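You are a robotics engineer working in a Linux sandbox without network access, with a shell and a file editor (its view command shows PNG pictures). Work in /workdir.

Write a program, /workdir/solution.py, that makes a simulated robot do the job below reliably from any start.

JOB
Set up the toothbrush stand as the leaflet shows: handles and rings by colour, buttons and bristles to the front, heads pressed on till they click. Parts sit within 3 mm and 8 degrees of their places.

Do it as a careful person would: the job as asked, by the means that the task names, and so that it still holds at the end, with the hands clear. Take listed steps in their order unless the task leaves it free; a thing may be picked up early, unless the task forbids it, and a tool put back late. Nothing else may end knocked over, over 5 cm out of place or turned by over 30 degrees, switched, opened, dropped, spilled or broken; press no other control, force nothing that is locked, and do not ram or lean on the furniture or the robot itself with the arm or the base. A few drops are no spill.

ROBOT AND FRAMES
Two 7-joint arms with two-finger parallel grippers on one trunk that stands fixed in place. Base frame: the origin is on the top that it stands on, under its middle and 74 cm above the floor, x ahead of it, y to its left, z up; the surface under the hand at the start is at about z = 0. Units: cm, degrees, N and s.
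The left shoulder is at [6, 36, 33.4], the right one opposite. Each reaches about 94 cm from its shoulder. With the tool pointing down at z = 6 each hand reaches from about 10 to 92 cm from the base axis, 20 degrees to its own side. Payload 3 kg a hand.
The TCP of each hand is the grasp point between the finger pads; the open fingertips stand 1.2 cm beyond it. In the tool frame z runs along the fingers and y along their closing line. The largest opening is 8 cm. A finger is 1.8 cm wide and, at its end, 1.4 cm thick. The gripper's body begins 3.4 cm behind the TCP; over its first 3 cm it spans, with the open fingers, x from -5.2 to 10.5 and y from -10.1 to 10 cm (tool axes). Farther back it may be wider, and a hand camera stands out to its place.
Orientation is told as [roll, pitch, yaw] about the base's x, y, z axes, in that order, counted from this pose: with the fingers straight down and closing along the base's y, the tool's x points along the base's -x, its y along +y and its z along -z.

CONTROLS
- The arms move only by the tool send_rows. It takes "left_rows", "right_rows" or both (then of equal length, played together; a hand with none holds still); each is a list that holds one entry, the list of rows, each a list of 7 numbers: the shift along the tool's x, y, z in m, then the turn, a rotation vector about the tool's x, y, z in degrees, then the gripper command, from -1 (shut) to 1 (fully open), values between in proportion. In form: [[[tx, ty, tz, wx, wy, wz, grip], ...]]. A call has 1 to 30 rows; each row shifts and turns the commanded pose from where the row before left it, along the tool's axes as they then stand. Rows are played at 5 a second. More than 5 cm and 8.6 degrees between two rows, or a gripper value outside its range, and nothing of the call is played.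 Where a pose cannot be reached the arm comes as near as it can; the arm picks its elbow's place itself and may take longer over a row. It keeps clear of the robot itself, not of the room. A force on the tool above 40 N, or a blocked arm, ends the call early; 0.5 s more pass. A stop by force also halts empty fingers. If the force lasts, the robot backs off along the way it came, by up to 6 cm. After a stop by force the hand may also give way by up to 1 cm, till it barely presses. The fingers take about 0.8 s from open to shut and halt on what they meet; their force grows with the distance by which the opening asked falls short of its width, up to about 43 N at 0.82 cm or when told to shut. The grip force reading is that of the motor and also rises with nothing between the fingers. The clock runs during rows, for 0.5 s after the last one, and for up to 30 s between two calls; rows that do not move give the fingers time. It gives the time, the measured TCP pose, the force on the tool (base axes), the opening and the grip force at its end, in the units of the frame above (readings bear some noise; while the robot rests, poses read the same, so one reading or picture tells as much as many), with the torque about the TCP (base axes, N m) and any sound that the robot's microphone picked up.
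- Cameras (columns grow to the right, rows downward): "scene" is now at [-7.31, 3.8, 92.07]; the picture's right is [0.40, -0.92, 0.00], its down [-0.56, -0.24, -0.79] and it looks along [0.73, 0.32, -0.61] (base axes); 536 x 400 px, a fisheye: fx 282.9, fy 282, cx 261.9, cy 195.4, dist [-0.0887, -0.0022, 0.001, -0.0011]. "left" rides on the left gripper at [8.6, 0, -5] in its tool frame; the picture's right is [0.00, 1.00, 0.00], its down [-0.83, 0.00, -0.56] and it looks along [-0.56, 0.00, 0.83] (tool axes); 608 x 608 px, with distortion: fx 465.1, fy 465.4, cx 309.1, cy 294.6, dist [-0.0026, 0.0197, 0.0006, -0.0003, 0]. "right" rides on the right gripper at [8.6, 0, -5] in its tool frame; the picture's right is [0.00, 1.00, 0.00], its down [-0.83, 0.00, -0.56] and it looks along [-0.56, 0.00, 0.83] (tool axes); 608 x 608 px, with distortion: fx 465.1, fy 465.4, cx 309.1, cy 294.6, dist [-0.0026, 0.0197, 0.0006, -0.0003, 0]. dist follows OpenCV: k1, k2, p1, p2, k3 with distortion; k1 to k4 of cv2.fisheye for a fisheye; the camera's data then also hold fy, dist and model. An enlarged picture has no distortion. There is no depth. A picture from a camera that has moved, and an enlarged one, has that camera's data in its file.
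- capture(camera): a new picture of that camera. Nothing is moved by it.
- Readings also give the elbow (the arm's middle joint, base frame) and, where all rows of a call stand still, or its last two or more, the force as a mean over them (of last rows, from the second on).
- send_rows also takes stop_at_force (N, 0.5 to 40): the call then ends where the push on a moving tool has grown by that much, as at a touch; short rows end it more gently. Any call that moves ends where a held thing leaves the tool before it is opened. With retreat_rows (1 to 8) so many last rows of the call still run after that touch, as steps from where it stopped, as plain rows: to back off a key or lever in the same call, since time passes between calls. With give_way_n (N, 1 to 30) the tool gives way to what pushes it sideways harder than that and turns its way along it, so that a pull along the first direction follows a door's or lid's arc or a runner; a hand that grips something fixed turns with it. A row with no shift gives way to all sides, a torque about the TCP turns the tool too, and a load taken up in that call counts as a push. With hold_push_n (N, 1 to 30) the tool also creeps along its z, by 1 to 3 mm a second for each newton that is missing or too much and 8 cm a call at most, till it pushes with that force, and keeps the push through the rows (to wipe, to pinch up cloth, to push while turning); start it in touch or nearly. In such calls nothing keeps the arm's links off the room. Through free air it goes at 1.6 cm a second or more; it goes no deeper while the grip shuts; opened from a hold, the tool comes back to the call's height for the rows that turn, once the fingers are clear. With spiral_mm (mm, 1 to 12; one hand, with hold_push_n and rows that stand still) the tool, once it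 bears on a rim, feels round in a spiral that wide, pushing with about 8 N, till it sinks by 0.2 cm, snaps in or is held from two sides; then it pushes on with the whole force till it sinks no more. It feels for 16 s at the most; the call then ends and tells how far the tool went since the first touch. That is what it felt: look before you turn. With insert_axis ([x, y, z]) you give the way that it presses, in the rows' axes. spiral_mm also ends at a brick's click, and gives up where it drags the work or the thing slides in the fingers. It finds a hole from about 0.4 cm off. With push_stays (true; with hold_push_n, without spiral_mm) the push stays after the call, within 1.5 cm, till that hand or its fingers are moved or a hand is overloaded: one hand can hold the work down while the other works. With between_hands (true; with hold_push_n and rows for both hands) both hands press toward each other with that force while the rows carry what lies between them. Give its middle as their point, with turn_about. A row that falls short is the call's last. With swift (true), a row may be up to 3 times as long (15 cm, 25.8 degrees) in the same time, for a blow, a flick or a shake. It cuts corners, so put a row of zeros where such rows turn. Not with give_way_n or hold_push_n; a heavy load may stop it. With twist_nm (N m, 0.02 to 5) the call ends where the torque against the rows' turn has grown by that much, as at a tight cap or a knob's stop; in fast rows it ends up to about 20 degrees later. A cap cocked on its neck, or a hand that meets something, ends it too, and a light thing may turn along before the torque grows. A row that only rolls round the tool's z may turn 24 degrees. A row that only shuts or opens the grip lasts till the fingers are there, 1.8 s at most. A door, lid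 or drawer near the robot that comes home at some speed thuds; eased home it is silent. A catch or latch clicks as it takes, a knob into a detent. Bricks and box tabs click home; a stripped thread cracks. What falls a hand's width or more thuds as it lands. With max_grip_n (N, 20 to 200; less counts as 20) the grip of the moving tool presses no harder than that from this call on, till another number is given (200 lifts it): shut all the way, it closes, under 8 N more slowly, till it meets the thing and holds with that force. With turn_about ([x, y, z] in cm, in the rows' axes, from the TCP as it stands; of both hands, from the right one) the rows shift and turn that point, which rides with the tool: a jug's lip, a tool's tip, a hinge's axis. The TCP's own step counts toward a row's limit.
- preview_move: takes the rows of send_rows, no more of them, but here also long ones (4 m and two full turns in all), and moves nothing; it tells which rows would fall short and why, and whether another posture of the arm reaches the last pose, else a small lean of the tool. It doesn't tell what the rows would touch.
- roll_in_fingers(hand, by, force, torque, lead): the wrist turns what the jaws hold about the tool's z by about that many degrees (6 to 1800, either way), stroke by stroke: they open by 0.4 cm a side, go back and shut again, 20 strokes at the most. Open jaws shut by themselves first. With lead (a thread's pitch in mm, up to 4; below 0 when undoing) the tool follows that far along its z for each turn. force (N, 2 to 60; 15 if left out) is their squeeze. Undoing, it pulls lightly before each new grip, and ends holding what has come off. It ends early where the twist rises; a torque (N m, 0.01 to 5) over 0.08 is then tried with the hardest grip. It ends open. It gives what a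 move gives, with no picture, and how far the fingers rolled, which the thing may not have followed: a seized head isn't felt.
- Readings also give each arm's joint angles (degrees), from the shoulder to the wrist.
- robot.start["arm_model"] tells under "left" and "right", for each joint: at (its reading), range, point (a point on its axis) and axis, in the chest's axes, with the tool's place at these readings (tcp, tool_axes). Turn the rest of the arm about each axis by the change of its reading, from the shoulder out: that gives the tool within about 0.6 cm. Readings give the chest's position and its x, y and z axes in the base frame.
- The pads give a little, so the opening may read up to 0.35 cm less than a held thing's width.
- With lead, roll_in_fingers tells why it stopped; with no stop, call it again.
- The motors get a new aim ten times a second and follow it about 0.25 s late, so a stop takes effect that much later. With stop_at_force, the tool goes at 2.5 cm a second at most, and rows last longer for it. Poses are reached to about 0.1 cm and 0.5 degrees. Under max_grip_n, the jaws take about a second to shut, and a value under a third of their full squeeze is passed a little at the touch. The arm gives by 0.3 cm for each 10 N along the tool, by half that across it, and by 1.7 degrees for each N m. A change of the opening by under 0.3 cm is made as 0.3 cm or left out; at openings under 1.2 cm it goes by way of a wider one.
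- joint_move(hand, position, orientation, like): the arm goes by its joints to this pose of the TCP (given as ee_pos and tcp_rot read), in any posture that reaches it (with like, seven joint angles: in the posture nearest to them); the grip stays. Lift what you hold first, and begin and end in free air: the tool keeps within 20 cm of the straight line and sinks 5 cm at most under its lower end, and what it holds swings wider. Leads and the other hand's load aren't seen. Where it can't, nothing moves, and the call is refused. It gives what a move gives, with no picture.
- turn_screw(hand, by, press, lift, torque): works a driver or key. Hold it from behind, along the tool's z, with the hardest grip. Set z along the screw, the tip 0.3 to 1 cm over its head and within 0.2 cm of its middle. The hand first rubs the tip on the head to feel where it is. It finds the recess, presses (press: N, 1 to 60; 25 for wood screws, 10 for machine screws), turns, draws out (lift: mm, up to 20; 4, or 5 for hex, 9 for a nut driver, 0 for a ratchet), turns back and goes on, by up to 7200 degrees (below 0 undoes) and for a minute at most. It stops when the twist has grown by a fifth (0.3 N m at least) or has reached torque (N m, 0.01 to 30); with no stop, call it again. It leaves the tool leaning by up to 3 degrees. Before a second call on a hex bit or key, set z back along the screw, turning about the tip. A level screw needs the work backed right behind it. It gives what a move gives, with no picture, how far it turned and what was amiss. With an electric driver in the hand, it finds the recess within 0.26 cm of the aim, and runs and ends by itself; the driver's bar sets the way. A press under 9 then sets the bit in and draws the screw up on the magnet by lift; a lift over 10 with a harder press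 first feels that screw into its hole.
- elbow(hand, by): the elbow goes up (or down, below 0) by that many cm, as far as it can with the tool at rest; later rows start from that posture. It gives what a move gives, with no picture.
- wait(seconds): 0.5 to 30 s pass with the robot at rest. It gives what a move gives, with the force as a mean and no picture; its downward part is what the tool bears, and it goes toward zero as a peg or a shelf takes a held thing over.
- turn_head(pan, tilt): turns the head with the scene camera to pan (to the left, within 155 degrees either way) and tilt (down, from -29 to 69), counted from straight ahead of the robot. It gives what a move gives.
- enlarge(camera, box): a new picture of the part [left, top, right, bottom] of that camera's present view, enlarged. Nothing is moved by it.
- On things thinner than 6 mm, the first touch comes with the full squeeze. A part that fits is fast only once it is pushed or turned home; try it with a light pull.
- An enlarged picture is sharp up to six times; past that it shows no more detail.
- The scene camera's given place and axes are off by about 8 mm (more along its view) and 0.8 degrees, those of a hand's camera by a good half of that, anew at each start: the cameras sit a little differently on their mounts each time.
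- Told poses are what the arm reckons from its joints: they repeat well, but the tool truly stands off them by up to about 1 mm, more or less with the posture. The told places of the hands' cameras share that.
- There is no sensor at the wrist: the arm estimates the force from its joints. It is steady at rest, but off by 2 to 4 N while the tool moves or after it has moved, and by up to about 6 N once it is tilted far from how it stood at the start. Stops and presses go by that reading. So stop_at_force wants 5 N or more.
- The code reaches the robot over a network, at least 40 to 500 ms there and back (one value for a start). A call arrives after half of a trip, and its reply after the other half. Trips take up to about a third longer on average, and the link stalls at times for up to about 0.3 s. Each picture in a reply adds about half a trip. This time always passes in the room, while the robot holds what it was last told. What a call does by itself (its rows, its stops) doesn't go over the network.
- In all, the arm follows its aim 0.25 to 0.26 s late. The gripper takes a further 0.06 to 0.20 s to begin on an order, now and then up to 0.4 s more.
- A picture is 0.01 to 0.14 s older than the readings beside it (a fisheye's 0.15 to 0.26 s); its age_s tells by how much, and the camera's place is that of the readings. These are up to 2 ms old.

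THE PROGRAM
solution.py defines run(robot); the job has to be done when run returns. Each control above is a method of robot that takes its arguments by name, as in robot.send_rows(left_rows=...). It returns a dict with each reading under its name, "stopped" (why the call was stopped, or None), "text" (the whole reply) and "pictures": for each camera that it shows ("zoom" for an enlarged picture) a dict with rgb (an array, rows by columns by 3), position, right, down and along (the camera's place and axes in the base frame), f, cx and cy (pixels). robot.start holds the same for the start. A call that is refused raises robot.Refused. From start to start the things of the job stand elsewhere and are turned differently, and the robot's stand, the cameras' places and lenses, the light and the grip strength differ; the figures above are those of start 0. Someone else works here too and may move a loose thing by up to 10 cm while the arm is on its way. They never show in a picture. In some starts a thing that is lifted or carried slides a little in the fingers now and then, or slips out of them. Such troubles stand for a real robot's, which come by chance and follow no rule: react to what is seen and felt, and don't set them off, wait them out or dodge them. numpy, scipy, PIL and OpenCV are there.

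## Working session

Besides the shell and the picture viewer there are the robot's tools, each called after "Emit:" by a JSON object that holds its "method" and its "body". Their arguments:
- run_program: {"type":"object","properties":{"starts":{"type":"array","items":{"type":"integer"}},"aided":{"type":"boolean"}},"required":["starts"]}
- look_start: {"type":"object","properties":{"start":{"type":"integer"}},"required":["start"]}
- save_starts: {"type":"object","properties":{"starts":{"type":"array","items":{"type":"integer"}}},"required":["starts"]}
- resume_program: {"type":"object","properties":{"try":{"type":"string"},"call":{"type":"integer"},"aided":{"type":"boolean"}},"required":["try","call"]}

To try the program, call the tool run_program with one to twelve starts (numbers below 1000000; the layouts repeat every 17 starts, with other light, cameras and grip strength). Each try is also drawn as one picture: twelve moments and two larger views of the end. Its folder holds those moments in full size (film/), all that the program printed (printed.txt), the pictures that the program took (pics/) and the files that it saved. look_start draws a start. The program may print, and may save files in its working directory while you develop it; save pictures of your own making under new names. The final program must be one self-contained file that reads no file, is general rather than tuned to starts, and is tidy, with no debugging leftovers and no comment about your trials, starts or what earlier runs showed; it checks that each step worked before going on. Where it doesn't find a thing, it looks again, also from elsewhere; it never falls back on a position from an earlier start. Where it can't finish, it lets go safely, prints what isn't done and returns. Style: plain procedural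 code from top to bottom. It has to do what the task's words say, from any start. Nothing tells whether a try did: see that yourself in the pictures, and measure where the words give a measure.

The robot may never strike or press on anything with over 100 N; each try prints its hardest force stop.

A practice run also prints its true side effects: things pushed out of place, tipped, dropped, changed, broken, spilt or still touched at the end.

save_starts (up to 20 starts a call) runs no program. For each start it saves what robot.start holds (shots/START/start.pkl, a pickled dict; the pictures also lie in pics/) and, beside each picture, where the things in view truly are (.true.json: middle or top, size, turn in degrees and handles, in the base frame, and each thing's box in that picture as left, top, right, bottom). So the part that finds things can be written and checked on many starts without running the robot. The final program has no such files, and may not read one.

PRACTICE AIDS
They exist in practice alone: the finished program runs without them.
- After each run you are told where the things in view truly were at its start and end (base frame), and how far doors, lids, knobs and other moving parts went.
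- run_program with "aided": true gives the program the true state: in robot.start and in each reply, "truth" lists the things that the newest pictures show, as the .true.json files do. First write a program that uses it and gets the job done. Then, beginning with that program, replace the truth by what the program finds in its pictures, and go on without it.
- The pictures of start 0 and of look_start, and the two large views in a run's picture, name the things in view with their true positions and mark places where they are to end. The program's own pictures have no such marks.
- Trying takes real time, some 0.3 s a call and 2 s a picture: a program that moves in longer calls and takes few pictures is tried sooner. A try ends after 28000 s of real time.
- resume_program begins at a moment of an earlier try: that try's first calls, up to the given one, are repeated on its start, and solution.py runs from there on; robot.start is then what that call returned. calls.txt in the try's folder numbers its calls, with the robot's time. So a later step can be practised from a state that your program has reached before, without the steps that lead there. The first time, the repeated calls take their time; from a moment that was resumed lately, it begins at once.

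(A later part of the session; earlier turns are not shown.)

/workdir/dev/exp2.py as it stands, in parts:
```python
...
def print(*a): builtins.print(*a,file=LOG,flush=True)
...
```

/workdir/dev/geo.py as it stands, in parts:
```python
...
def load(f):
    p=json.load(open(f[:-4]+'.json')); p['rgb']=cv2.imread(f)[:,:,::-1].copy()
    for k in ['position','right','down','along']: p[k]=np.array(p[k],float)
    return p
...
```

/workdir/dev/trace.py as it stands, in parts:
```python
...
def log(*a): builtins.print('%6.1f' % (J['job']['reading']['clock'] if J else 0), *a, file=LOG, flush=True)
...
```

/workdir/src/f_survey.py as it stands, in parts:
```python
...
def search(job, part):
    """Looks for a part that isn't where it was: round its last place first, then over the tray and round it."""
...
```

Emit:
{"method": "run_program", "body": {"starts": [320,321,322,323,330,333], "aided": true}}

```text
start 320: the program ran to its end; ended at 1105 s after 599 calls; force stops 0; side effects: none; picture: runs/022_start320/film.png
truly, at the start (base frame, cm): toothbrush handle middle [18.5, -12.1, 8.4], turned 45.0 degrees; travel cover middle [60.5, 14.4, 5.9], turned 45.0 degrees; toothbrush handle middle [23.4, -7.1, 8.4], turned 45.0 degrees; travel cover middle [65.3, 19.2, 5.9], turned 45.0 degrees; toothbrush handle middle [13.5, -17.0, 8.4], turned 45.0 degrees; travel cover middle [70.1, 24.0, 5.9], turned 45.0 degrees; rinsing cup middle [53.5, 22.9, 5.2], turned 45.0 degrees; rinsing cup middle [61.2, 30.7, 5.2], turned 45.0 degrees; toothpaste pump middle [75.4, 16.5, 7.7], turned 45.0 degrees; sand timer middle [61.9, 4.5, 5.2], turned 45.0 degrees; dental pick pot middle [55.6, -1.8, 4.1], turned 45.0 degrees; floss case middle [47.8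, -9.6, 3.2], turned 45.0 degrees; toothbrush stand middle [41.1, 4.2, 2.8], turned 45.0 degrees; toothbrush board middle [45.0, 0.3, 1.3], turned 45.0 degrees; toothbrush leaflet middle [28.8, 31.4, 13.3], turned 53.0 degrees
truly, at the end (base frame, cm): toothbrush handle middle [35.1, -5.4, 9.8], turned 47.0 degrees; marker ring middle [35.1, -5.4, 15.1], turned 45.0 degrees; travel cover middle [43.6, 3.1, 18.5], turned 15.0 degrees; toothbrush handle middle [39.4, -1.1, 9.8], turned 37.0 degrees; marker ring middle [39.4, -1.2, 15.1], turned 68.0 degrees; travel cover middle [39.4, -1.2, 18.5], turned 15.0 degrees; toothbrush handle middle [43.7, 3.0, 9.8], turned 46.0 degrees; marker ring middle [43.7, 3.0, 15.1], turned 77.0 degrees; travel cover middle [35.2, -5.4, 18.5], turned 0.0 degrees; rinsing cup middle [31.1, -0.7, 6.6], turned 15.0 degrees; rinsing cup middle [36.4, 4.7, 6.6], turned 45.0 degrees; toothpaste pump middle [41.4, 9.8, 9.1], turned 45.0 degrees; sand timer middle [47.3, 6.9, 6.6], turned 27.0 degrees; dental pick pot middle [51.0, 10.5, 5.5], turned 45.0 degrees; floss case middle [46.1, 14.4, 4.6], turned 45.0 degrees; brush head middle [35.2, -5.5, 19.0], turned 43.0 degrees
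The stand is set up.

start 321: the program ran to its end; ended at 1131 s after 680 calls; force stops 10, the hardest at 68 N; side effects: none; picture: runs/022_start321/film.png
truly, at the start (base frame, cm): toothbrush handle middle [18.5, -12.1, 8.4], turned 45.0 degrees; travel cover middle [60.5, 14.4, 5.9], turned 45.0 degrees; toothbrush handle middle [23.4, -7.1, 8.4], turned 45.0 degrees; travel cover middle [65.3, 19.2, 5.9], turned 45.0 degrees; toothbrush handle middle [13.5, -17.0, 8.4], turned 45.0 degrees; travel cover middle [70.1, 24.0, 5.9], turned 45.0 degrees; rinsing cup middle [53.5, 22.9, 5.2], turned 45.0 degrees; rinsing cup middle [61.2, 30.7, 5.2], turned 45.0 degrees; toothpaste pump middle [75.4, 16.5, 7.7], turned 45.0 degrees; sand timer middle [61.9, 4.5, 5.2], turned 45.0 degrees; dental pick pot middle [55.6, -1.8, 4.1], turned 45.0 degrees; floss case middle [47.8, -9.6, 3.2], turned 45.0 degrees; toothbrush board middle [45.0, 0.3, 1.3], turned 45.0 degrees; teal t-shirt middle [77.2, 41.1, 3.2], its own corners (two of the hem, then the upper outer ends) [[82.5, 47.0, 0.1], [78.0, 41.3, 0.1], [66.8, 44.6, 0.1], [86.5, 39.6, 0.1]], the middle of its top edge [69.7, 36.8, 0.5], 21% lying open; toothbrush stand middle [41.1, 4.2, 2.8], turned 45.0 degrees
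truly, at the end (base frame, cm): toothbrush handle middle [35.1, -5.5, 9.8], turned 44.0 degrees; marker ring middle [35.1, -5.5, 15.1], turned 45.0 degrees; travel cover middle [60.5, 14.4, 5.9], turned 45.0 degrees; toothbrush handle middle [39.4, -1.2, 9.8], turned 38.0 degrees; marker ring middle [39.4, -1.2, 15.1], turned 67.0 degrees; travel cover middle [65.3, 19.2, 5.9], turned 45.0 degrees; toothbrush handle middle [58.2, -1.4, 8.4], turned 0.0 degrees; marker ring middle [58.2, -1.4, 13.7], turned 31.0 degrees; travel cover middle [70.1, 24.0, 5.9], turned 45.0 degrees; rinsing cup middle [31.1, -0.7, 6.6], turned 15.0 degrees; rinsing cup middle [36.4, 4.7, 6.6], turned 45.0 degrees; toothpaste pump middle [41.4, 9.7, 9.1], turned 45.0 degrees; sand timer middle [47.4, 6.9, 6.6], turned -75.0 degrees; dental pick pot middle [51.0, 10.5, 5.5], turned 45.0 degrees; floss case middle [46.1, 14.3, 4.6], turned 44.0 degrees; brush head middle [35.2, -5.5, 19.0], turned 45.0 degrees
Not done: blue handle, blue ring, blue head, red cover, green cover, blue cover

start 322: the program ran to its end; ended at 865 s after 558 calls; force stops 0; side effects: none; picture: runs/022_start322/film.png
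truly, at the start (base frame, cm): toothbrush handle middle [18.5, -12.1, 8.4], turned 45.0 degrees; travel cover middle [60.5, 14.4, 5.9], turned 45.0 degrees; toothbrush handle middle [23.4, -7.1, 8.4], turned 45.0 degrees; travel cover middle [65.3, 19.2, 5.9], turned 45.0 degrees; toothbrush handle middle [13.5, -17.0, 8.4], turned 45.0 degrees; travel cover middle [70.2, 24.0, 5.9], turned 45.0 degrees; rinsing cup middle [53.5, 22.9, 5.2], turned 45.0 degrees; rinsing cup middle [61.2, 30.7, 5.2], turned 45.0 degrees; toothpaste pump middle [75.4, 16.5, 7.7], turned 45.0 degrees; sand timer middle [61.9, 4.5, 5.2], turned 45.0 degrees; dental pick pot middle [55.6, -1.9, 4.1], turned 45.0 degrees; floss case middle [47.8, -9.6, 3.2], turned 45.0 degrees; teal t-shirt middle [77.2, 41.1, 3.2], its own corners (two of the hem, then the upper outer ends) [[82.5, 47.0, 0.1], [78.0, 41.3, 0.1], [66.8, 44.6, 0.1], [86.6, 39.5, 0.1]], the middle of its top edge [69.7, 36.8, 0.5], 21% lying open
truly, at the end (base frame, cm): toothbrush handle middle [35.1, -5.5, 9.8], turned 45.0 degrees; marker ring middle [35.1, -5.4, 15.1], turned 45.0 degrees; travel cover middle [39.5, -1.2, 18.5], turned 15.0 degrees; toothbrush handle middle [39.4, -1.2, 9.8], turned 36.0 degrees; marker ring middle [39.3, -1.2, 15.1], turned 65.0 degrees; travel cover middle [43.7, 2.9, 18.5], turned 15.0 degrees; toothbrush handle middle [43.7, 3.0, 9.8], turned 45.0 degrees; marker ring middle [43.6, 3.0, 15.1], turned 78.0 degrees; travel cover middle [35.2, -5.4, 18.5], turned 0.0 degrees; rinsing cup middle [31.1, -0.7, 6.6], turned 15.0 degrees; rinsing cup middle [36.5, 4.6, 6.6], turned 46.0 degrees; toothpaste pump middle [41.5, 9.7, 9.1], turned 45.0 degrees; sand timer middle [47.4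, 6.8, 6.6], turned -75.0 degrees; dental pick pot middle [51.0, 10.4, 5.5], turned 45.0 degrees; floss case middle [46.2, 14.4, 4.6], turned 45.0 degrees; brush head middle [35.2, -5.5, 19.0], turned 46.0 degrees
The stand is set up.

start 323: the program ran to its end; ended at 995 s after 549 calls; force stops 0; side effects: none; picture: runs/022_start323/film.png
truly, at the start (base frame, cm): toothbrush handle middle [41.6, -25.5, 8.4], turned 90.0 degrees; marker ring middle [60.1, -18.0, 1.3], turned 90.0 degrees; travel cover middle [52.6, 23.0, 5.9], turned 90.0 degrees; toothbrush handle middle [41.6, -18.5, 8.4], turned 90.0 degrees; marker ring middle [60.1, -31.0, 1.3], turned 90.0 degrees; travel cover middle [52.6, 29.8, 5.9], turned 90.0 degrees; toothbrush handle middle [41.6, -32.5, 8.4], turned 90.0 degrees; marker ring middle [60.1, -24.5, 1.3], turned 90.0 degrees; travel cover middle [52.6, 36.6, 5.9], turned 90.0 degrees; rinsing cup middle [41.6, 24.0, 5.2], turned 90.0 degrees; rinsing cup middle [41.6, 35.0, 5.2], turned 90.0 degrees; toothpaste pump middle [61.6, 35.0, 7.7], turned 90.0 degrees; sand timer middle [60.6, 17.0, 5.2], turned 90.0 degrees; dental pick pot middle [60.6, 8.0, 4.1], turned 90.0 degrees; floss case middle [60.6, -3.0, 3.2], turned 90.0 degrees; brush head middle [51.7, -31.0, 4.4], turned 90.0 degrees
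truly, at the end (base frame, cm): toothbrush handle middle [48.8, -9.0, 9.8], turned 90.0 degrees; marker ring middle [48.7, -8.9, 15.1], turned 91.0 degrees; travel cover middle [48.8, 3.0, 18.5], turned 105.0 degrees; toothbrush handle middle [48.7, -2.9, 9.8], turned 91.0 degrees; marker ring middle [48.6, -2.9, 15.1], turned 135.0 degrees; travel cover middle [48.6, -3.0, 18.5], turned 105.0 degrees; toothbrush handle middle [48.7, 3.0, 9.8], turned 90.0 degrees; marker ring middle [48.7, 3.0, 15.1], turned 109.0 degrees; travel cover middle [48.8, -9.0, 18.5], turned 45.0 degrees; rinsing cup middle [42.6, -8.5, 6.6], turned 90.0 degrees; rinsing cup middle [42.5, -0.9, 6.6], turned 90.0 degrees; toothpaste pump middle [42.5, 6.1, 9.1], turned 90.0 degrees; sand timer middle [48.7, 8.4, 6.6], turned 120.0 degrees; dental pick pot middle [48.6, 13.6, 5.5], turned 90.0 degrees; floss case middle [42.5, 12.9, 4.6], turned 90.0 degrees; brush head middle [48.8, -9.0, 19.0], turned 88.0 degrees
The stand is set up.

start 330: the program ran to its end; ended at 1008 s after 558 calls; force stops 0; side effects: none; picture: runs/022_start330/film.png
truly, at the start (base frame, cm): toothbrush handle middle [41.6, -35.5, 8.4], turned 90.0 degrees; marker ring middle [60.1, -28.0, 1.3], turned 90.0 degrees; travel cover middle [52.6, 13.0, 5.9], turned 90.0 degrees; toothbrush handle middle [41.6, -28.5, 8.4], turned 90.0 degrees; marker ring middle [60.1, -41.0, 1.3], turned 90.0 degrees; travel cover middle [52.6, 19.8, 5.9], turned 90.0 degrees; toothbrush handle middle [41.6, -42.5, 8.4], turned 90.0 degrees; marker ring middle [60.1, -34.5, 1.3], turned 90.0 degrees; travel cover middle [52.6, 26.6, 5.9], turned 90.0 degrees; rinsing cup middle [41.6, 14.0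, 5.2], turned 90.0 degrees; rinsing cup middle [41.6, 25.0, 5.2], turned 90.0 degrees; toothpaste pump middle [61.6, 25.0, 7.7], turned 90.0 degrees; sand timer middle [60.6, 7.0, 5.2], turned 90.0 degrees; dental pick pot middle [60.6, -2.0, 4.1], turned 90.0 degrees; floss case middle [60.6, -13.0, 3.2], turned 90.0 degrees; brush head middle [51.7, -41.0, 4.4], turned 90.0 degrees
truly, at the end (base frame, cm): toothbrush handle middle [48.7, -19.0, 9.8], turned 95.0 degrees; marker ring middle [48.7, -19.0, 15.1], turned 95.0 degrees; travel cover middle [48.7, -12.9, 18.5], turned 105.0 degrees; toothbrush handle middle [48.8, -13.0, 9.8], turned 92.0 degrees; marker ring middle [48.8, -12.9, 15.1], turned 120.0 degrees; travel cover middle [48.8, -6.9, 18.5], turned 105.0 degrees; toothbrush handle middle [48.8, -7.0, 9.8], turned 90.0 degrees; marker ring middle [48.8, -7.0, 15.1], turned 110.0 degrees; travel cover middle [48.8, -18.9, 18.5], turned 55.0 degrees; rinsing cup middle [42.6, -18.5, 6.6], turned 105.0 degrees; rinsing cup middle [42.4, -11.0, 6.6], turned 105.0 degrees; toothpaste pump middle [42.5, -3.8, 9.1], turned 90.0 degrees; sand timer middle [48.7, -1.6, 6.6], turned 135.0 degrees; dental pick pot middle [48.7, 3.4, 5.5], turned 90.0 degrees; floss case middle [42.4, 2.9, 4.6], turned 90.0 degrees; brush head middle [48.8, -19.0, 19.0], turned 88.0 degrees
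The stand is set up.

start 333: the program ran to its end; ended at 1011 s after 602 calls; force stops 0; side effects: none; picture: runs/022_start333/film.png
truly, at the start (base frame, cm): toothbrush handle middle [41.6, -15.5, 8.4], turned 90.0 degrees; marker ring middle [60.1, -8.0, 1.3], turned 90.0 degrees; travel cover middle [52.6, 33.0, 5.9], turned 90.0 degrees; toothbrush handle middle [41.6, -8.5, 8.4], turned 90.0 degrees; marker ring middle [60.1, -21.0, 1.3], turned 90.0 degrees; travel cover middle [52.6, 39.8, 5.9], turned 90.0 degrees; toothbrush handle middle [41.6, -22.5, 8.4], turned 90.0 degrees; marker ring middle [60.1, -14.5, 1.3], turned 90.0 degrees; travel cover middle [52.6, 46.6, 5.9], turned 90.0 degrees; rinsing cup middle [41.6, 34.0, 5.2], turned 90.0 degrees; rinsing cup middle [41.6, 45.0, 5.2], turned 90.0 degrees; toothpaste pump middle [61.6, 45.0, 7.7], turned 90.0 degrees; sand timer middle [60.6, 27.0, 5.2], turned 90.0 degrees; dental pick pot middle [60.6, 18.0, 4.1], turned 90.0 degrees; floss case middle [60.6, 7.0, 3.2], turned 90.0 degrees; brush head middle [51.7, -21.0, 4.4], turned 90.0 degrees
truly, at the end (base frame, cm): toothbrush handle middle [48.7, 1.0, 9.8], turned 90.0 degrees; marker ring middle [48.7, 1.1, 15.1], turned 106.0 degrees; travel cover middle [48.7, 13.0, 18.5], turned 90.0 degrees; toothbrush handle middle [48.7, 6.9, 9.8], turned 90.0 degrees; marker ring middle [48.7, 7.0, 15.1], turned 120.0 degrees; travel cover middle [48.8, 1.0, 18.5], turned 45.0 degrees; toothbrush handle middle [48.7, 13.0, 9.8], turned 98.0 degrees; marker ring middle [48.7, 13.0, 15.1], turned 115.0 degrees; travel cover middle [48.7, 6.9, 18.5], turned 75.0 degrees; rinsing cup middle [42.5, 1.5, 6.6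], turned 75.0 degrees; rinsing cup middle [42.5, 9.1, 6.6], turned 90.0 degrees; toothpaste pump middle [42.5, 16.2, 9.1], turned 90.0 degrees; sand timer middle [48.8, 18.4, 6.6], turned 120.0 degrees; dental pick pot middle [48.7, 23.5, 5.5], turned 90.0 degrees; floss case middle [42.5, 22.7, 4.6], turned 90.0 degrees; brush head middle [48.8, 1.0, 19.0], turned 89.0 degrees
The stand is set up.
```

```bash
cd /workdir; awk '/== blue head/{p=1} p' runs/022_start321/log.txt | cut -c1-235 | head -64
```

```text
 718.8 == blue head 
 727.4   STRAIGHTEN right [-5.0, -8.0, 51.0, 138.0, 8.0, 47.0, -94.0] -> [40.0, -14.0, 6.0, 124.0, 2.0, 70.0, -46.0]
 727.4   plan ('right', 'side', 0, 'tilt', 35, 'at', [0.0, 0.0, 3.9], ('turn', 0)) 2.6s
 727.4   FAKE slide 0.0 turn -8.3
 733.6   look#92 [30.55, -13.67, 0.83] y-45.7 l0.1 0.52
 733.6   front 0 -> [30.55, -13.67, 0.83] y-45.0 l0.1
 737.8     mv r [30.56, -13.67, 4.73] err [0.03, -0.05, 0.01] F [1.0, 2.1, 4.1] w 3.29 [58, 14, -25, 156, 75, 43, -163] ['stop_at_force']  
 737.8   pre#93 [0.1, -0.07, -0.03] 0.62
 741.4   pick True w 1.15
 747.0   held#94 [0.05, -0.01, 0.03] [0.5, 0.0, -0.0] 0.40 w 1.15 
 747.0   seat [43.54, 3.0, 15.51] y-45.1 l0.1 0.73 hy -45.2
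 750.2     mv r [43.53, 3.01, 20.26] err [0.06, 0.03, 0.89] F [-0.3, 1.8, 4.5] w 1.15 [56, 13, -20, 122, 46, 62, -127] ['stop_at_force'] stopped in row 5 (right hand): the force on the tool changed by as much as was asked; the  
 752.5   held#95 [0.06, -0.02, 0.03] [0.6, 0.1, -0.0] 0.41 w 1.15 
 752.5   seat [43.56, 3.0, 15.49] y-45.1 l0.1 0.73 hy -45.2
 755.9     mv r [43.54, 3.01, 20.25] err [0.02, -0.12, 0.84] F [-0.1, 1.1, 3.8] w 1.15 [55, 13, -19, 123, 46, 62, -128] ['stop_at_force'] stopped in row 6 (right hand): the force on the tool changed by as much as was asked; the  
 758.2   held#96 [0.05, -0.03, 0.02] [0.2, 0.0, -0.0] 0.43 w 1.15 
 758.2   seat [43.57, 3.01, 15.48] y-45.1 l0.1 0.73 hy -45.2
 761.6     mv r [43.65, 2.88, 20.23] err [0.01, 0.1, 0.87] F [-0.7, 2.5, 3.2] w 1.15 [54, 13, -18, 123, 46, 61, -128] ['stop_at_force'] stopped in row 6 (right hand): the force on the tool changed by as much as was asked; the  
 763.9   held#97 [0.05, -0.0, 0.01] [0.2, 0.0, -0.0] 0.43 w 1.15 
 763.9   seat [43.53, 3.02, 15.47] y-45.1 l0.2 0.72 hy -45.2
 767.2     mv r [43.39, 3.14, 20.21] err [-0.07, -0.05, 0.7] F [1.0, 1.9, 3.7] w 1.15 [53, 13, -17, 123, 46, 60, -128] ['stop_at_force'] stopped in row 6 (right hand): the force on the tool changed by as much as was asked; the  
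 769.7   held#98 [0.03, 0.03, -0.01] [0.8, 0.0, -0.0] 0.45 w 1.15 
 769.7   seat [43.55, 3.02, 15.5] y-45.1 l0.2 0.72 hy -45.2
 773.1     mv r [43.42, 2.92, 20.21] err [0.03, 0.04, 0.87] F [0.3, 2.7, 2.9] w 1.15 [52, 13, -16, 123, 45, 61, -126] ['stop_at_force'] stopped in row 6 (right hand): the force on the tool changed by as much as was asked; the  
 775.4   held#99 [0.04, -0.01, -0.02] [0.5, 0.1, -0.0] 0.42 w 1.15 
 775.4   seat [43.56, 3.03, 15.5] y-45.1 l0.1 0.74 hy -45.2
 778.8     mv r [43.67, 3.2, 20.22] err [0.08, -0.06, 0.9] F [0.1, 1.9, 3.5] w 1.15 [52, 13, -15, 122, 45, 61, -127] ['stop_at_force'] stopped in row 6 (right hand): the force on the tool changed by as much as was asked; the  
 781.1   held#100 [0.06, 0.03, -0.02] [0.4, 0.1, -0.0] 0.42 w 1.15 
 781.1   seat [43.56, 3.0, 15.5] y-45.1 l0.1 0.73 hy -45.2
 784.5     mv r [43.78, 2.83, 20.21] err [-0.01, 0.01, 0.86] F [-0.7, 1.6, 3.5] w 1.15 [51, 13, -15, 122, 44, 61, -127] ['stop_at_force'] stopped in row 6 (right hand): the force on the tool changed by as much as was asked; the  
 786.8   held#101 [0.06, 0.02, -0.03] [0.9, 0.1, -0.0] 0.44 w 1.15 
 786.8   seat [43.57, 3.0, 15.5] y-45.1 l0.2 0.73 hy -45.2
 790.6     mv r [43.32, 3.3, 20.21] err [0.02, 0.01, 0.24] F [0.5, 2.2, 9.2] w 1.15 [50, 14, -14, 123, 45, 60, -127] ['stop_at_force']  
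 794.2   look#102 [43.55, 3.03, 16.6] y-45.1 l0.4 0.59
 794.2   front 0 -> [43.55, 3.03, 16.6] y-34.4 l0.4
 794.2   pressed False
 794.2 == blue head AGAIN
 794.2   plan ('right', 'side', 0, 'tilt', 0, 'at', [0.0, 0.0, 3.9], ('turn', 0)) 2.8s
 803.7   look#103 [43.47, 3.12, 16.41] y-34.4 l2.3 0.57
 803.7   front 0 -> [43.47, 3.12, 16.41] y-37.1 l2.3
 807.9     mv r [43.55, 2.98, 20.3] err [-0.01, -0.07, 0.04] F [0.4, 0.8, 2.0] w 3.26 [55, 9, -10, 128, 5, 43, -101] ['stop_at_force']  
 807.9   pre#104 [-0.06, 0.05, 0.04] 0.66
 811.5   pick True w 1.18
 812.7   held#105 [-0.08, 0.06, -0.07] [0.5, -0.2, -0.0] 0.39 w 1.18 
 812.7   seat [43.57, 3.0, 15.5] y-45.1 l0.2 0.29 hy -45.2
 816.5     mv r [43.68, 2.99, 20.13] err [0.03, 0.01, 1.93] F [0.9, -0.5, -0.2] w 1.18 [55, 8, -9, 127, 2, 46, -90] ['stop_at_force'] stopped in row 3 (right hand): the force on the tool changed by as much as was asked; the  
 819.6   held#106 [-0.06, 0.06, -0.06] [0.8, -0.2, -0.0] 0.41 w 1.18 
 819.6   seat [43.57, 3.0, 15.5] y-45.1 l0.2 0.29 hy -45.2
 822.3     mv r [43.67, 3.0, 20.14] err [0.08, 0.02, 1.9] F [1.0, -0.4, 0.5] w 1.18 [55, 8, -9, 126, 1, 47, -90] ['stop_at_force'] stopped in row 3 (right hand): the force on the tool changed by as much as was asked; the  
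 824.5   held#107 [-0.06, 0.03, -0.07] [0.8, -0.2, -0.0] 0.37 w 1.18 
 824.5   seat [43.57, 3.0, 15.5] y-45.1 l0.2 0.28 hy -45.2
 827.3     mv r [43.79, 2.84, 20.13] err [0.04, 0.0, 1.93] F [-0.1, 0.6, 1.0] w 1.18 [54, 8, -8, 126, 2, 47, -90] ['stop_at_force'] stopped in row 3 (right hand): the force on the tool changed by as much as was asked; the  
 829.4   held#108 [-0.06, 0.05, -0.07] [0.8, -0.2, -0.0] 0.38 w 1.18 
 829.4   seat [43.57, 3.0, 15.5] y-45.1 l0.2 0.25 hy -45.2
 832.3     mv r [43.53, 3.14, 20.13] err [0.02, -0.06, 1.9] F [0.6, 1.2, 0.2] w 1.18 [54, 8, -8, 126, 2, 47, -90] ['stop_at_force'] stopped in row 3 (right hand): the force on the tool changed by as much as was asked; the  
 835.4   held#109 [-0.05, 0.06, -0.06] [0.8, -0.1, -0.0] 0.35 w 1.18 
 835.4   seat [43.57, 3.0, 15.5] y-45.1 l0.2 0.29 hy -45.2
 838.0     mv r [43.52, 2.87, 20.13] err [0.03, 0.06, 1.9] F [0.4, 0.3, 1.3] w 1.18 [53, 8, -7, 126, 2, 47, -90] ['stop_at_force'] stopped in row 2 (right hand): the force on the tool changed by as much as was asked; the  
 840.1   held#110 [-0.05, 0.08, -0.07] [0.7, -0.1, -0.0] 0.33 w 1.18 
 840.1   seat [43.57, 3.0, 15.5] y-45.1 l0.2 0.26 hy -45.2
 842.9     mv r [43.82, 3.16, 20.13] err [0.02, 0.04, 1.9] F [0.5, 1.7, 0.5] w 1.18 [53, 8, -7, 126, 2, 47, -90] ['stop_at_force'] stopped in row 3 (right hand): the force on the tool changed by as much as was asked; the  
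 845.0   held#111 [-0.05, 0.09, -0.08] [0.7, -0.1, -0.0] 0.39 w 1.18 
 845.0   seat [43.57, 3.0, 15.5] y-45.1 l0.2 0.24 hy -45.2
 847.8     mv r [43.96, 2.74, 20.12] err [0.03, -0.03, 1.95] F [0.2, 1.3, 0.6] w 1.18 [52, 8, -7, 126, 1, 47, -90] ['stop_at_force'] stopped in row 3 (right hand): the force on the tool changed by as much as was asked; the  
```

```bash
cd /workdir && cat > dev/hyaw.py <<'E'
import pickle,numpy as np,sys,glob,re
for d in sorted(glob.glob('/workdir/runs/%s_*'%sys.argv[1])):
    L=pickle.load(open(d+'/looks.pkl','rb'));tag={};cur=''
    for l in open(d+'/log.txt'):
        m=re.search(r' == (.*?) ?(AGAIN)?$',l)
        if m: cur=m.group(1)
        m=re.search(r'(look|pre|held|check)#(\d+)',l)
        if m: tag[int(m.group(2))]=cur+' '+m.group(1)
    st=L[-1]['stand'];f=np.degrees(np.arctan2(st[1,0],st[0,0]))
    print(d[-12:])
    for c,y in (('red',-11),('green',-5),('blue',1)):
        q=st@np.array([2.6,y,7.5,1]);last=None;o=[]
        for n,r in enumerate(L,1):
            s=[t for t in r['truth'] if 'handle' in t['name'] and np.linalg.norm(np.array(t['centre'])-q[:3])<.6]
            if s:
                a=round(s[0]['yaw']-90-f)
                if last is None or abs(a-last)>=2: o.append('%d (#%d %s)'%(a,n,tag.get(n,'')));last=a
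        print('  ',c,' -> '.join(o))
E
python dev/hyaw.py 022; python dev/hyaw.py 021 | grep -B3 -- "->" | grep -- "->\|start" | head -30
```

```text
022_start320
   red 3 (#54 red handle check)
   green -2 (#58 green handle check) -> -8 (#90 green head pre)
   blue -1 (#62 ) -> 1 (#96 blue head check)
022_start321
   red -9 (#48 red handle check) -> -1 (#52 red handle check)
   green 0 (#56 green handle check) -> -7 (#90 green head pre)
   blue -6 (#60 blue handle check) -> 0 (#64 blue handle check)
022_start322
   red 0 (#47 red handle check)
   green 0 (#51 green handle check) -> -8 (#81 green head pre)
   blue -2 (#56 blue handle check) -> 0 (#87 blue head check)
022_start323
   red 0 (#50 red handle check)
   green 1 (#54 green handle check)
   blue 8 (#59 ) -> 0 (#64 blue handle check)
022_start330
   red 8 (#48 red handle check) -> 1 (#52 red handle check) -> 4 (#80 red head pre)
   green 2 (#56 green handle check)
   blue 1 (#60 blue handle check)
022_start333
   red -6 (#48 red handle check) -> 0 (#52 red handle check)
   green -4 (#57 green handle check) -> 0 (#61 )
   blue -8 (#66 blue handle check) -> 0 (#70 blue handle check) -> 8 (#100 blue head pre)
021_start303
   blue -2 (#52 ) -> -4 (#77 blue head check)
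```

```bash
cd /workdir && cat > dev/heads.py <<'E'
import pickle,numpy as np,sys,glob,re
for d in sorted(glob.glob('/workdir/runs/%s_*'%sys.argv[1])):
    L=pickle.load(open(d+'/looks.pkl','rb'));cur='';o=[]
    st=L[-1]['stand'];f=np.degrees(np.arctan2(st[1,0],st[0,0]))
    for l in open(d+'/log.txt'):
        m=re.search(r' == (.*?) ?(AGAIN)?$',l)
        if m:
            cur=m.group(1)
            if 'head' in cur: o.append('\n  '+cur+':')
        if 'head' not in cur: continue
        m=re.search(r'FAKE slide (\S+) turn (\S+)',l)
        if m: o.append('FAKE %s/%s'%m.groups())
        m=re.search(r"tilt', (\d+)",l)
        if m and m.group(1)!='0': o.append('tilt'+m.group(1))
        m=re.search(r'mv . \[.*?, .*?, (\S+)\] err \[.*?, .*?, (\S+)\] F \[(.*?)\].*(stop_at|hold_push)(.*)',l)
        if m and float(m.group(1))>15: o.append('{%s%s F%s%s}'%('P' if 'hold' in m.group(4) else '',m.group(2),m.group(3).split(', ')[2],' STOP' if 'stopped' in m.group(5) else ' snap' if 'snap' in m.group(5) else ''))
        m=re.search(r'(look|pre|held|check)#(\d+)',l)
        if m and int(m.group(2))<=len(L):
            r=L[int(m.group(2))-1];y=dict(red=-11,green=-5,blue=1)[cur.split()[0]];q=st@np.array([2.6,y,7.5,1])
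            if np.linalg.norm(r['tool'][:2,3]-q[:2])>6: continue
            s=[t for t in r['truth'] if 'handle' in t['name'] and np.linalg.norm(np.array(t['centre'])[:2]-q[:2])<1.5]
            h=[t for t in r['truth'] if 'head' in t['name'] and 'centre' in t and np.linalg.norm(np.array(t['centre'])[:2]-q[:2])<1.5]
            o.append('%s[H%s%s]'%(m.group(1),s and '%d%s'%(round(s[0]['yaw']-90-f),'' if abs(s[0]['centre'][2]-9.8)<.15 else ' z%.1f'%s[0]['centre'][2]),' b%d z%.1f'%(round(h[0]['yaw']-90-f),h[0]['centre'][2]) if h else ''))
        m=re.search(r'front .* y(\S+) l',l)
        if m and float(re.search(r'\[.*, (\S+)\]',l).group(1))>10: o.append('m%.0f'%(float(m.group(1))-f))
    print(d[-12:],' '.join(o)[:1500])
E
python dev/heads.py 022
```

```text
022_start320 
  red head: FAKE 0.8/-8.1 
  red head: held[H3 b-1 z23.3] held[H3 b-2 z23.4] {0.19 F5.6} look[H3 b-2 z19.9] m-0 {0.03 F-0.9} pre[H3 b-2 z19.9] {P-0.94 F26.6 snap} m-0 check[H3 b-1 z19.0] 
  green head: FAKE 0.6/-7.0 held[H-2] held[H-2] {0.4 F-1.5 STOP} look[H-2] m6 
  green head: look[H-2] m6 {0.01 F1.2} pre[H-2] held[H-8 z13.4] {0.07 F2.3} look[H-8] m-0 {0.01 F1.5} pre[H-8] {P-1.07 F25.7 snap} m1 check[H-8] 
  blue head: tilt35 held[H-1] {0.31 F6.8} look[H-1] m-1 {-0.32 F1.3} pre[H-1] {P-1.23 F30.0} {P-0.01 F28.7} m-0 check[H1]
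022_start321 
  red head: held[H-1 b0 z23.3] {0.36 F8.9} look[H-1 b0 z20.1] m0 {-0.2 F4.4} pre[H-1 b0 z20.1] {P-1.39 F25.8 snap} m1 check[H-1 b0 z19.0] 
  green head: FAKE 0.6/-7.6 held[H0] held[H0] {0.35 F2.2 STOP} look[H0] m6 
  green head: look[H0] m7 {0.08 F1.9} pre[H0] held[H-7 z13.2] {0.15 F4.2} look[H-7] m-0 {0.02 F1.4} pre[H-7] {P-1.23 F26.6 snap} m-0 check[H-7] 
  blue head: tilt35 FAKE 0.0/-8.3 held[H0] {0.89 F4.5 STOP} held[H0] {0.84 F3.8 STOP} held[H0] {0.87 F3.2 STOP} held[H0] {0.7 F3.7 STOP} held[H0] {0.87 F2.9 STOP} held[H0] {0.9 F3.5 STOP} held[H0] {0.86 F3.5 STOP} held[H0] {0.24 F9.2} look[H0] m11 
  blue head: look[H0] m8 {0.04 F2.0} pre[H0] held[H-8 z13.3] {1.93 F-0.2 STOP} held[H-9 z13.9] {1.9 F0.5 STOP} held[H-9 z13.9] {1.93 F1.0 STOP} held[H-9 z13.8] {1.9 F0.2 STOP} held[H-9 z13.9] {1.9 F1.3 STOP} held[H-9 z13.9] {1.9 F0.5 STOP} held[H-9 z13.9] {1.95 F0.6 STOP} held[H-9 z13.8] {1.93 F1.3 STOP} 
  blue head:
022_start322 
  red head: FAKE 0.0/-4.6 
  red head: held[H0 b1 z23.3] {0.34 F1.7 STOP} look[H0 b1 z20.1] m2 {0.15 F3.3} pre[H0 b1 z20.1] {P-1.01 F26.3 snap} m-0 check[H0 b1 z19.0] 
  green head: FAKE 0.4/-7.1 held[H0] {0.3 F7.4} look[H0] m7 
  green head: look[H0] m8 {0.09 F0.7} pre[H0] held[H-8 z13.4] {0.07 F-0.4} look[H-8] m-0 {0.1 F0.3} pre[H-8] {P-1.17 F25.4 snap} m-0 check[H-8] 
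  blue head: tilt35 held[H-2] {0.22 F-1.4 STOP} look[H-2] m-1 {0.06 F0.7} pre[H-2] {P-0.98 F29.8 snap} m191 check[H0]
022_start323 
  red head: held[H0 b-2 z23.4] {0.3 F-1.1 STOP} look[H0 b-2 z20.0] m-3 {0.09 F0.3} pre[H0 b-2 z20.0] {P-0.97 F26.2 snap} m-2 check[H0 b-2 z19.0] 
  green head: held[H1] {0.28 F1.7 STOP} look[H1] m0 {0.01 F0.8} pre[H1] {P-1.15 F28.6 snap} m-0 check[H1] 
  blue head: tilt25 FAKE 0.4/-8.2 held[H0] held[H0] {0.19 F6.4} look[H0] m1 {0.01 F0.2} pre[H0] {P-0.92 F28.4 snap} m10 check[H1]
022_start330 
  red head: FAKE 0.0/4.5 held[H1 b-5 z23.4] {0.27 F1.0 STOP} look[H1 b-5 z20.0] m-4 
  red head: look[H1 b-5 z20.0] m-4 {0.05 F2.4} pre[H1 b-5 z20.0] held[H4 z13.3 b-1 z23.5] {0.19 F4.4} look[H4 b-1 z20.0] m-2 {0.13 F1.9} pre[H4 b-1 z20.0] {P-0.95 F26.8 snap} m-1 check[H5 b-2 z19.0] 
  green head: tilt15 FAKE 0.8/-5.3 held[H2] held[H2] {0.24 F6.4} look[H2] m1 {-0.15 F2.1} pre[H2] {P-1.27 F27.8 snap} m4 check[H2] 
  blue head: tilt25 held[H1] {0.09 F6.7} look[H1] m0 {-0.01 F1.5} pre[H1] {P-1.06 F30.7 snap} m-0 check[H1]
022_start333 
  red head: held[H0 b0 z23.4] {0.27 F4.9} look[H0 b-1 z20.0] m-1 {-0.2 F-0.7} pre[H0 b-1 z20.0] {P-1.27 F25.7 snap} m-1 check[H0 b-1 z19.0] 
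  green head: held[H0] {0.21 F5.7} look[H0] m-2 {-0.22 F1.4} pre[H0] {P-1.35 F28.3 snap} m-0 check[H0] 
  blue head: FAKE 0.0/8.6 held[H0] {0.21 F4.3} look[H0] m-8 
  blue head: look[H0] m-8 {0.0 F0.6} pre[H0] held[H8 z13.2] {0.2 F4.1} look[H8] m1 {0.11 F0.8} pre[H8] {P-1.11 F26.2 snap} m-0 check[H8]
```

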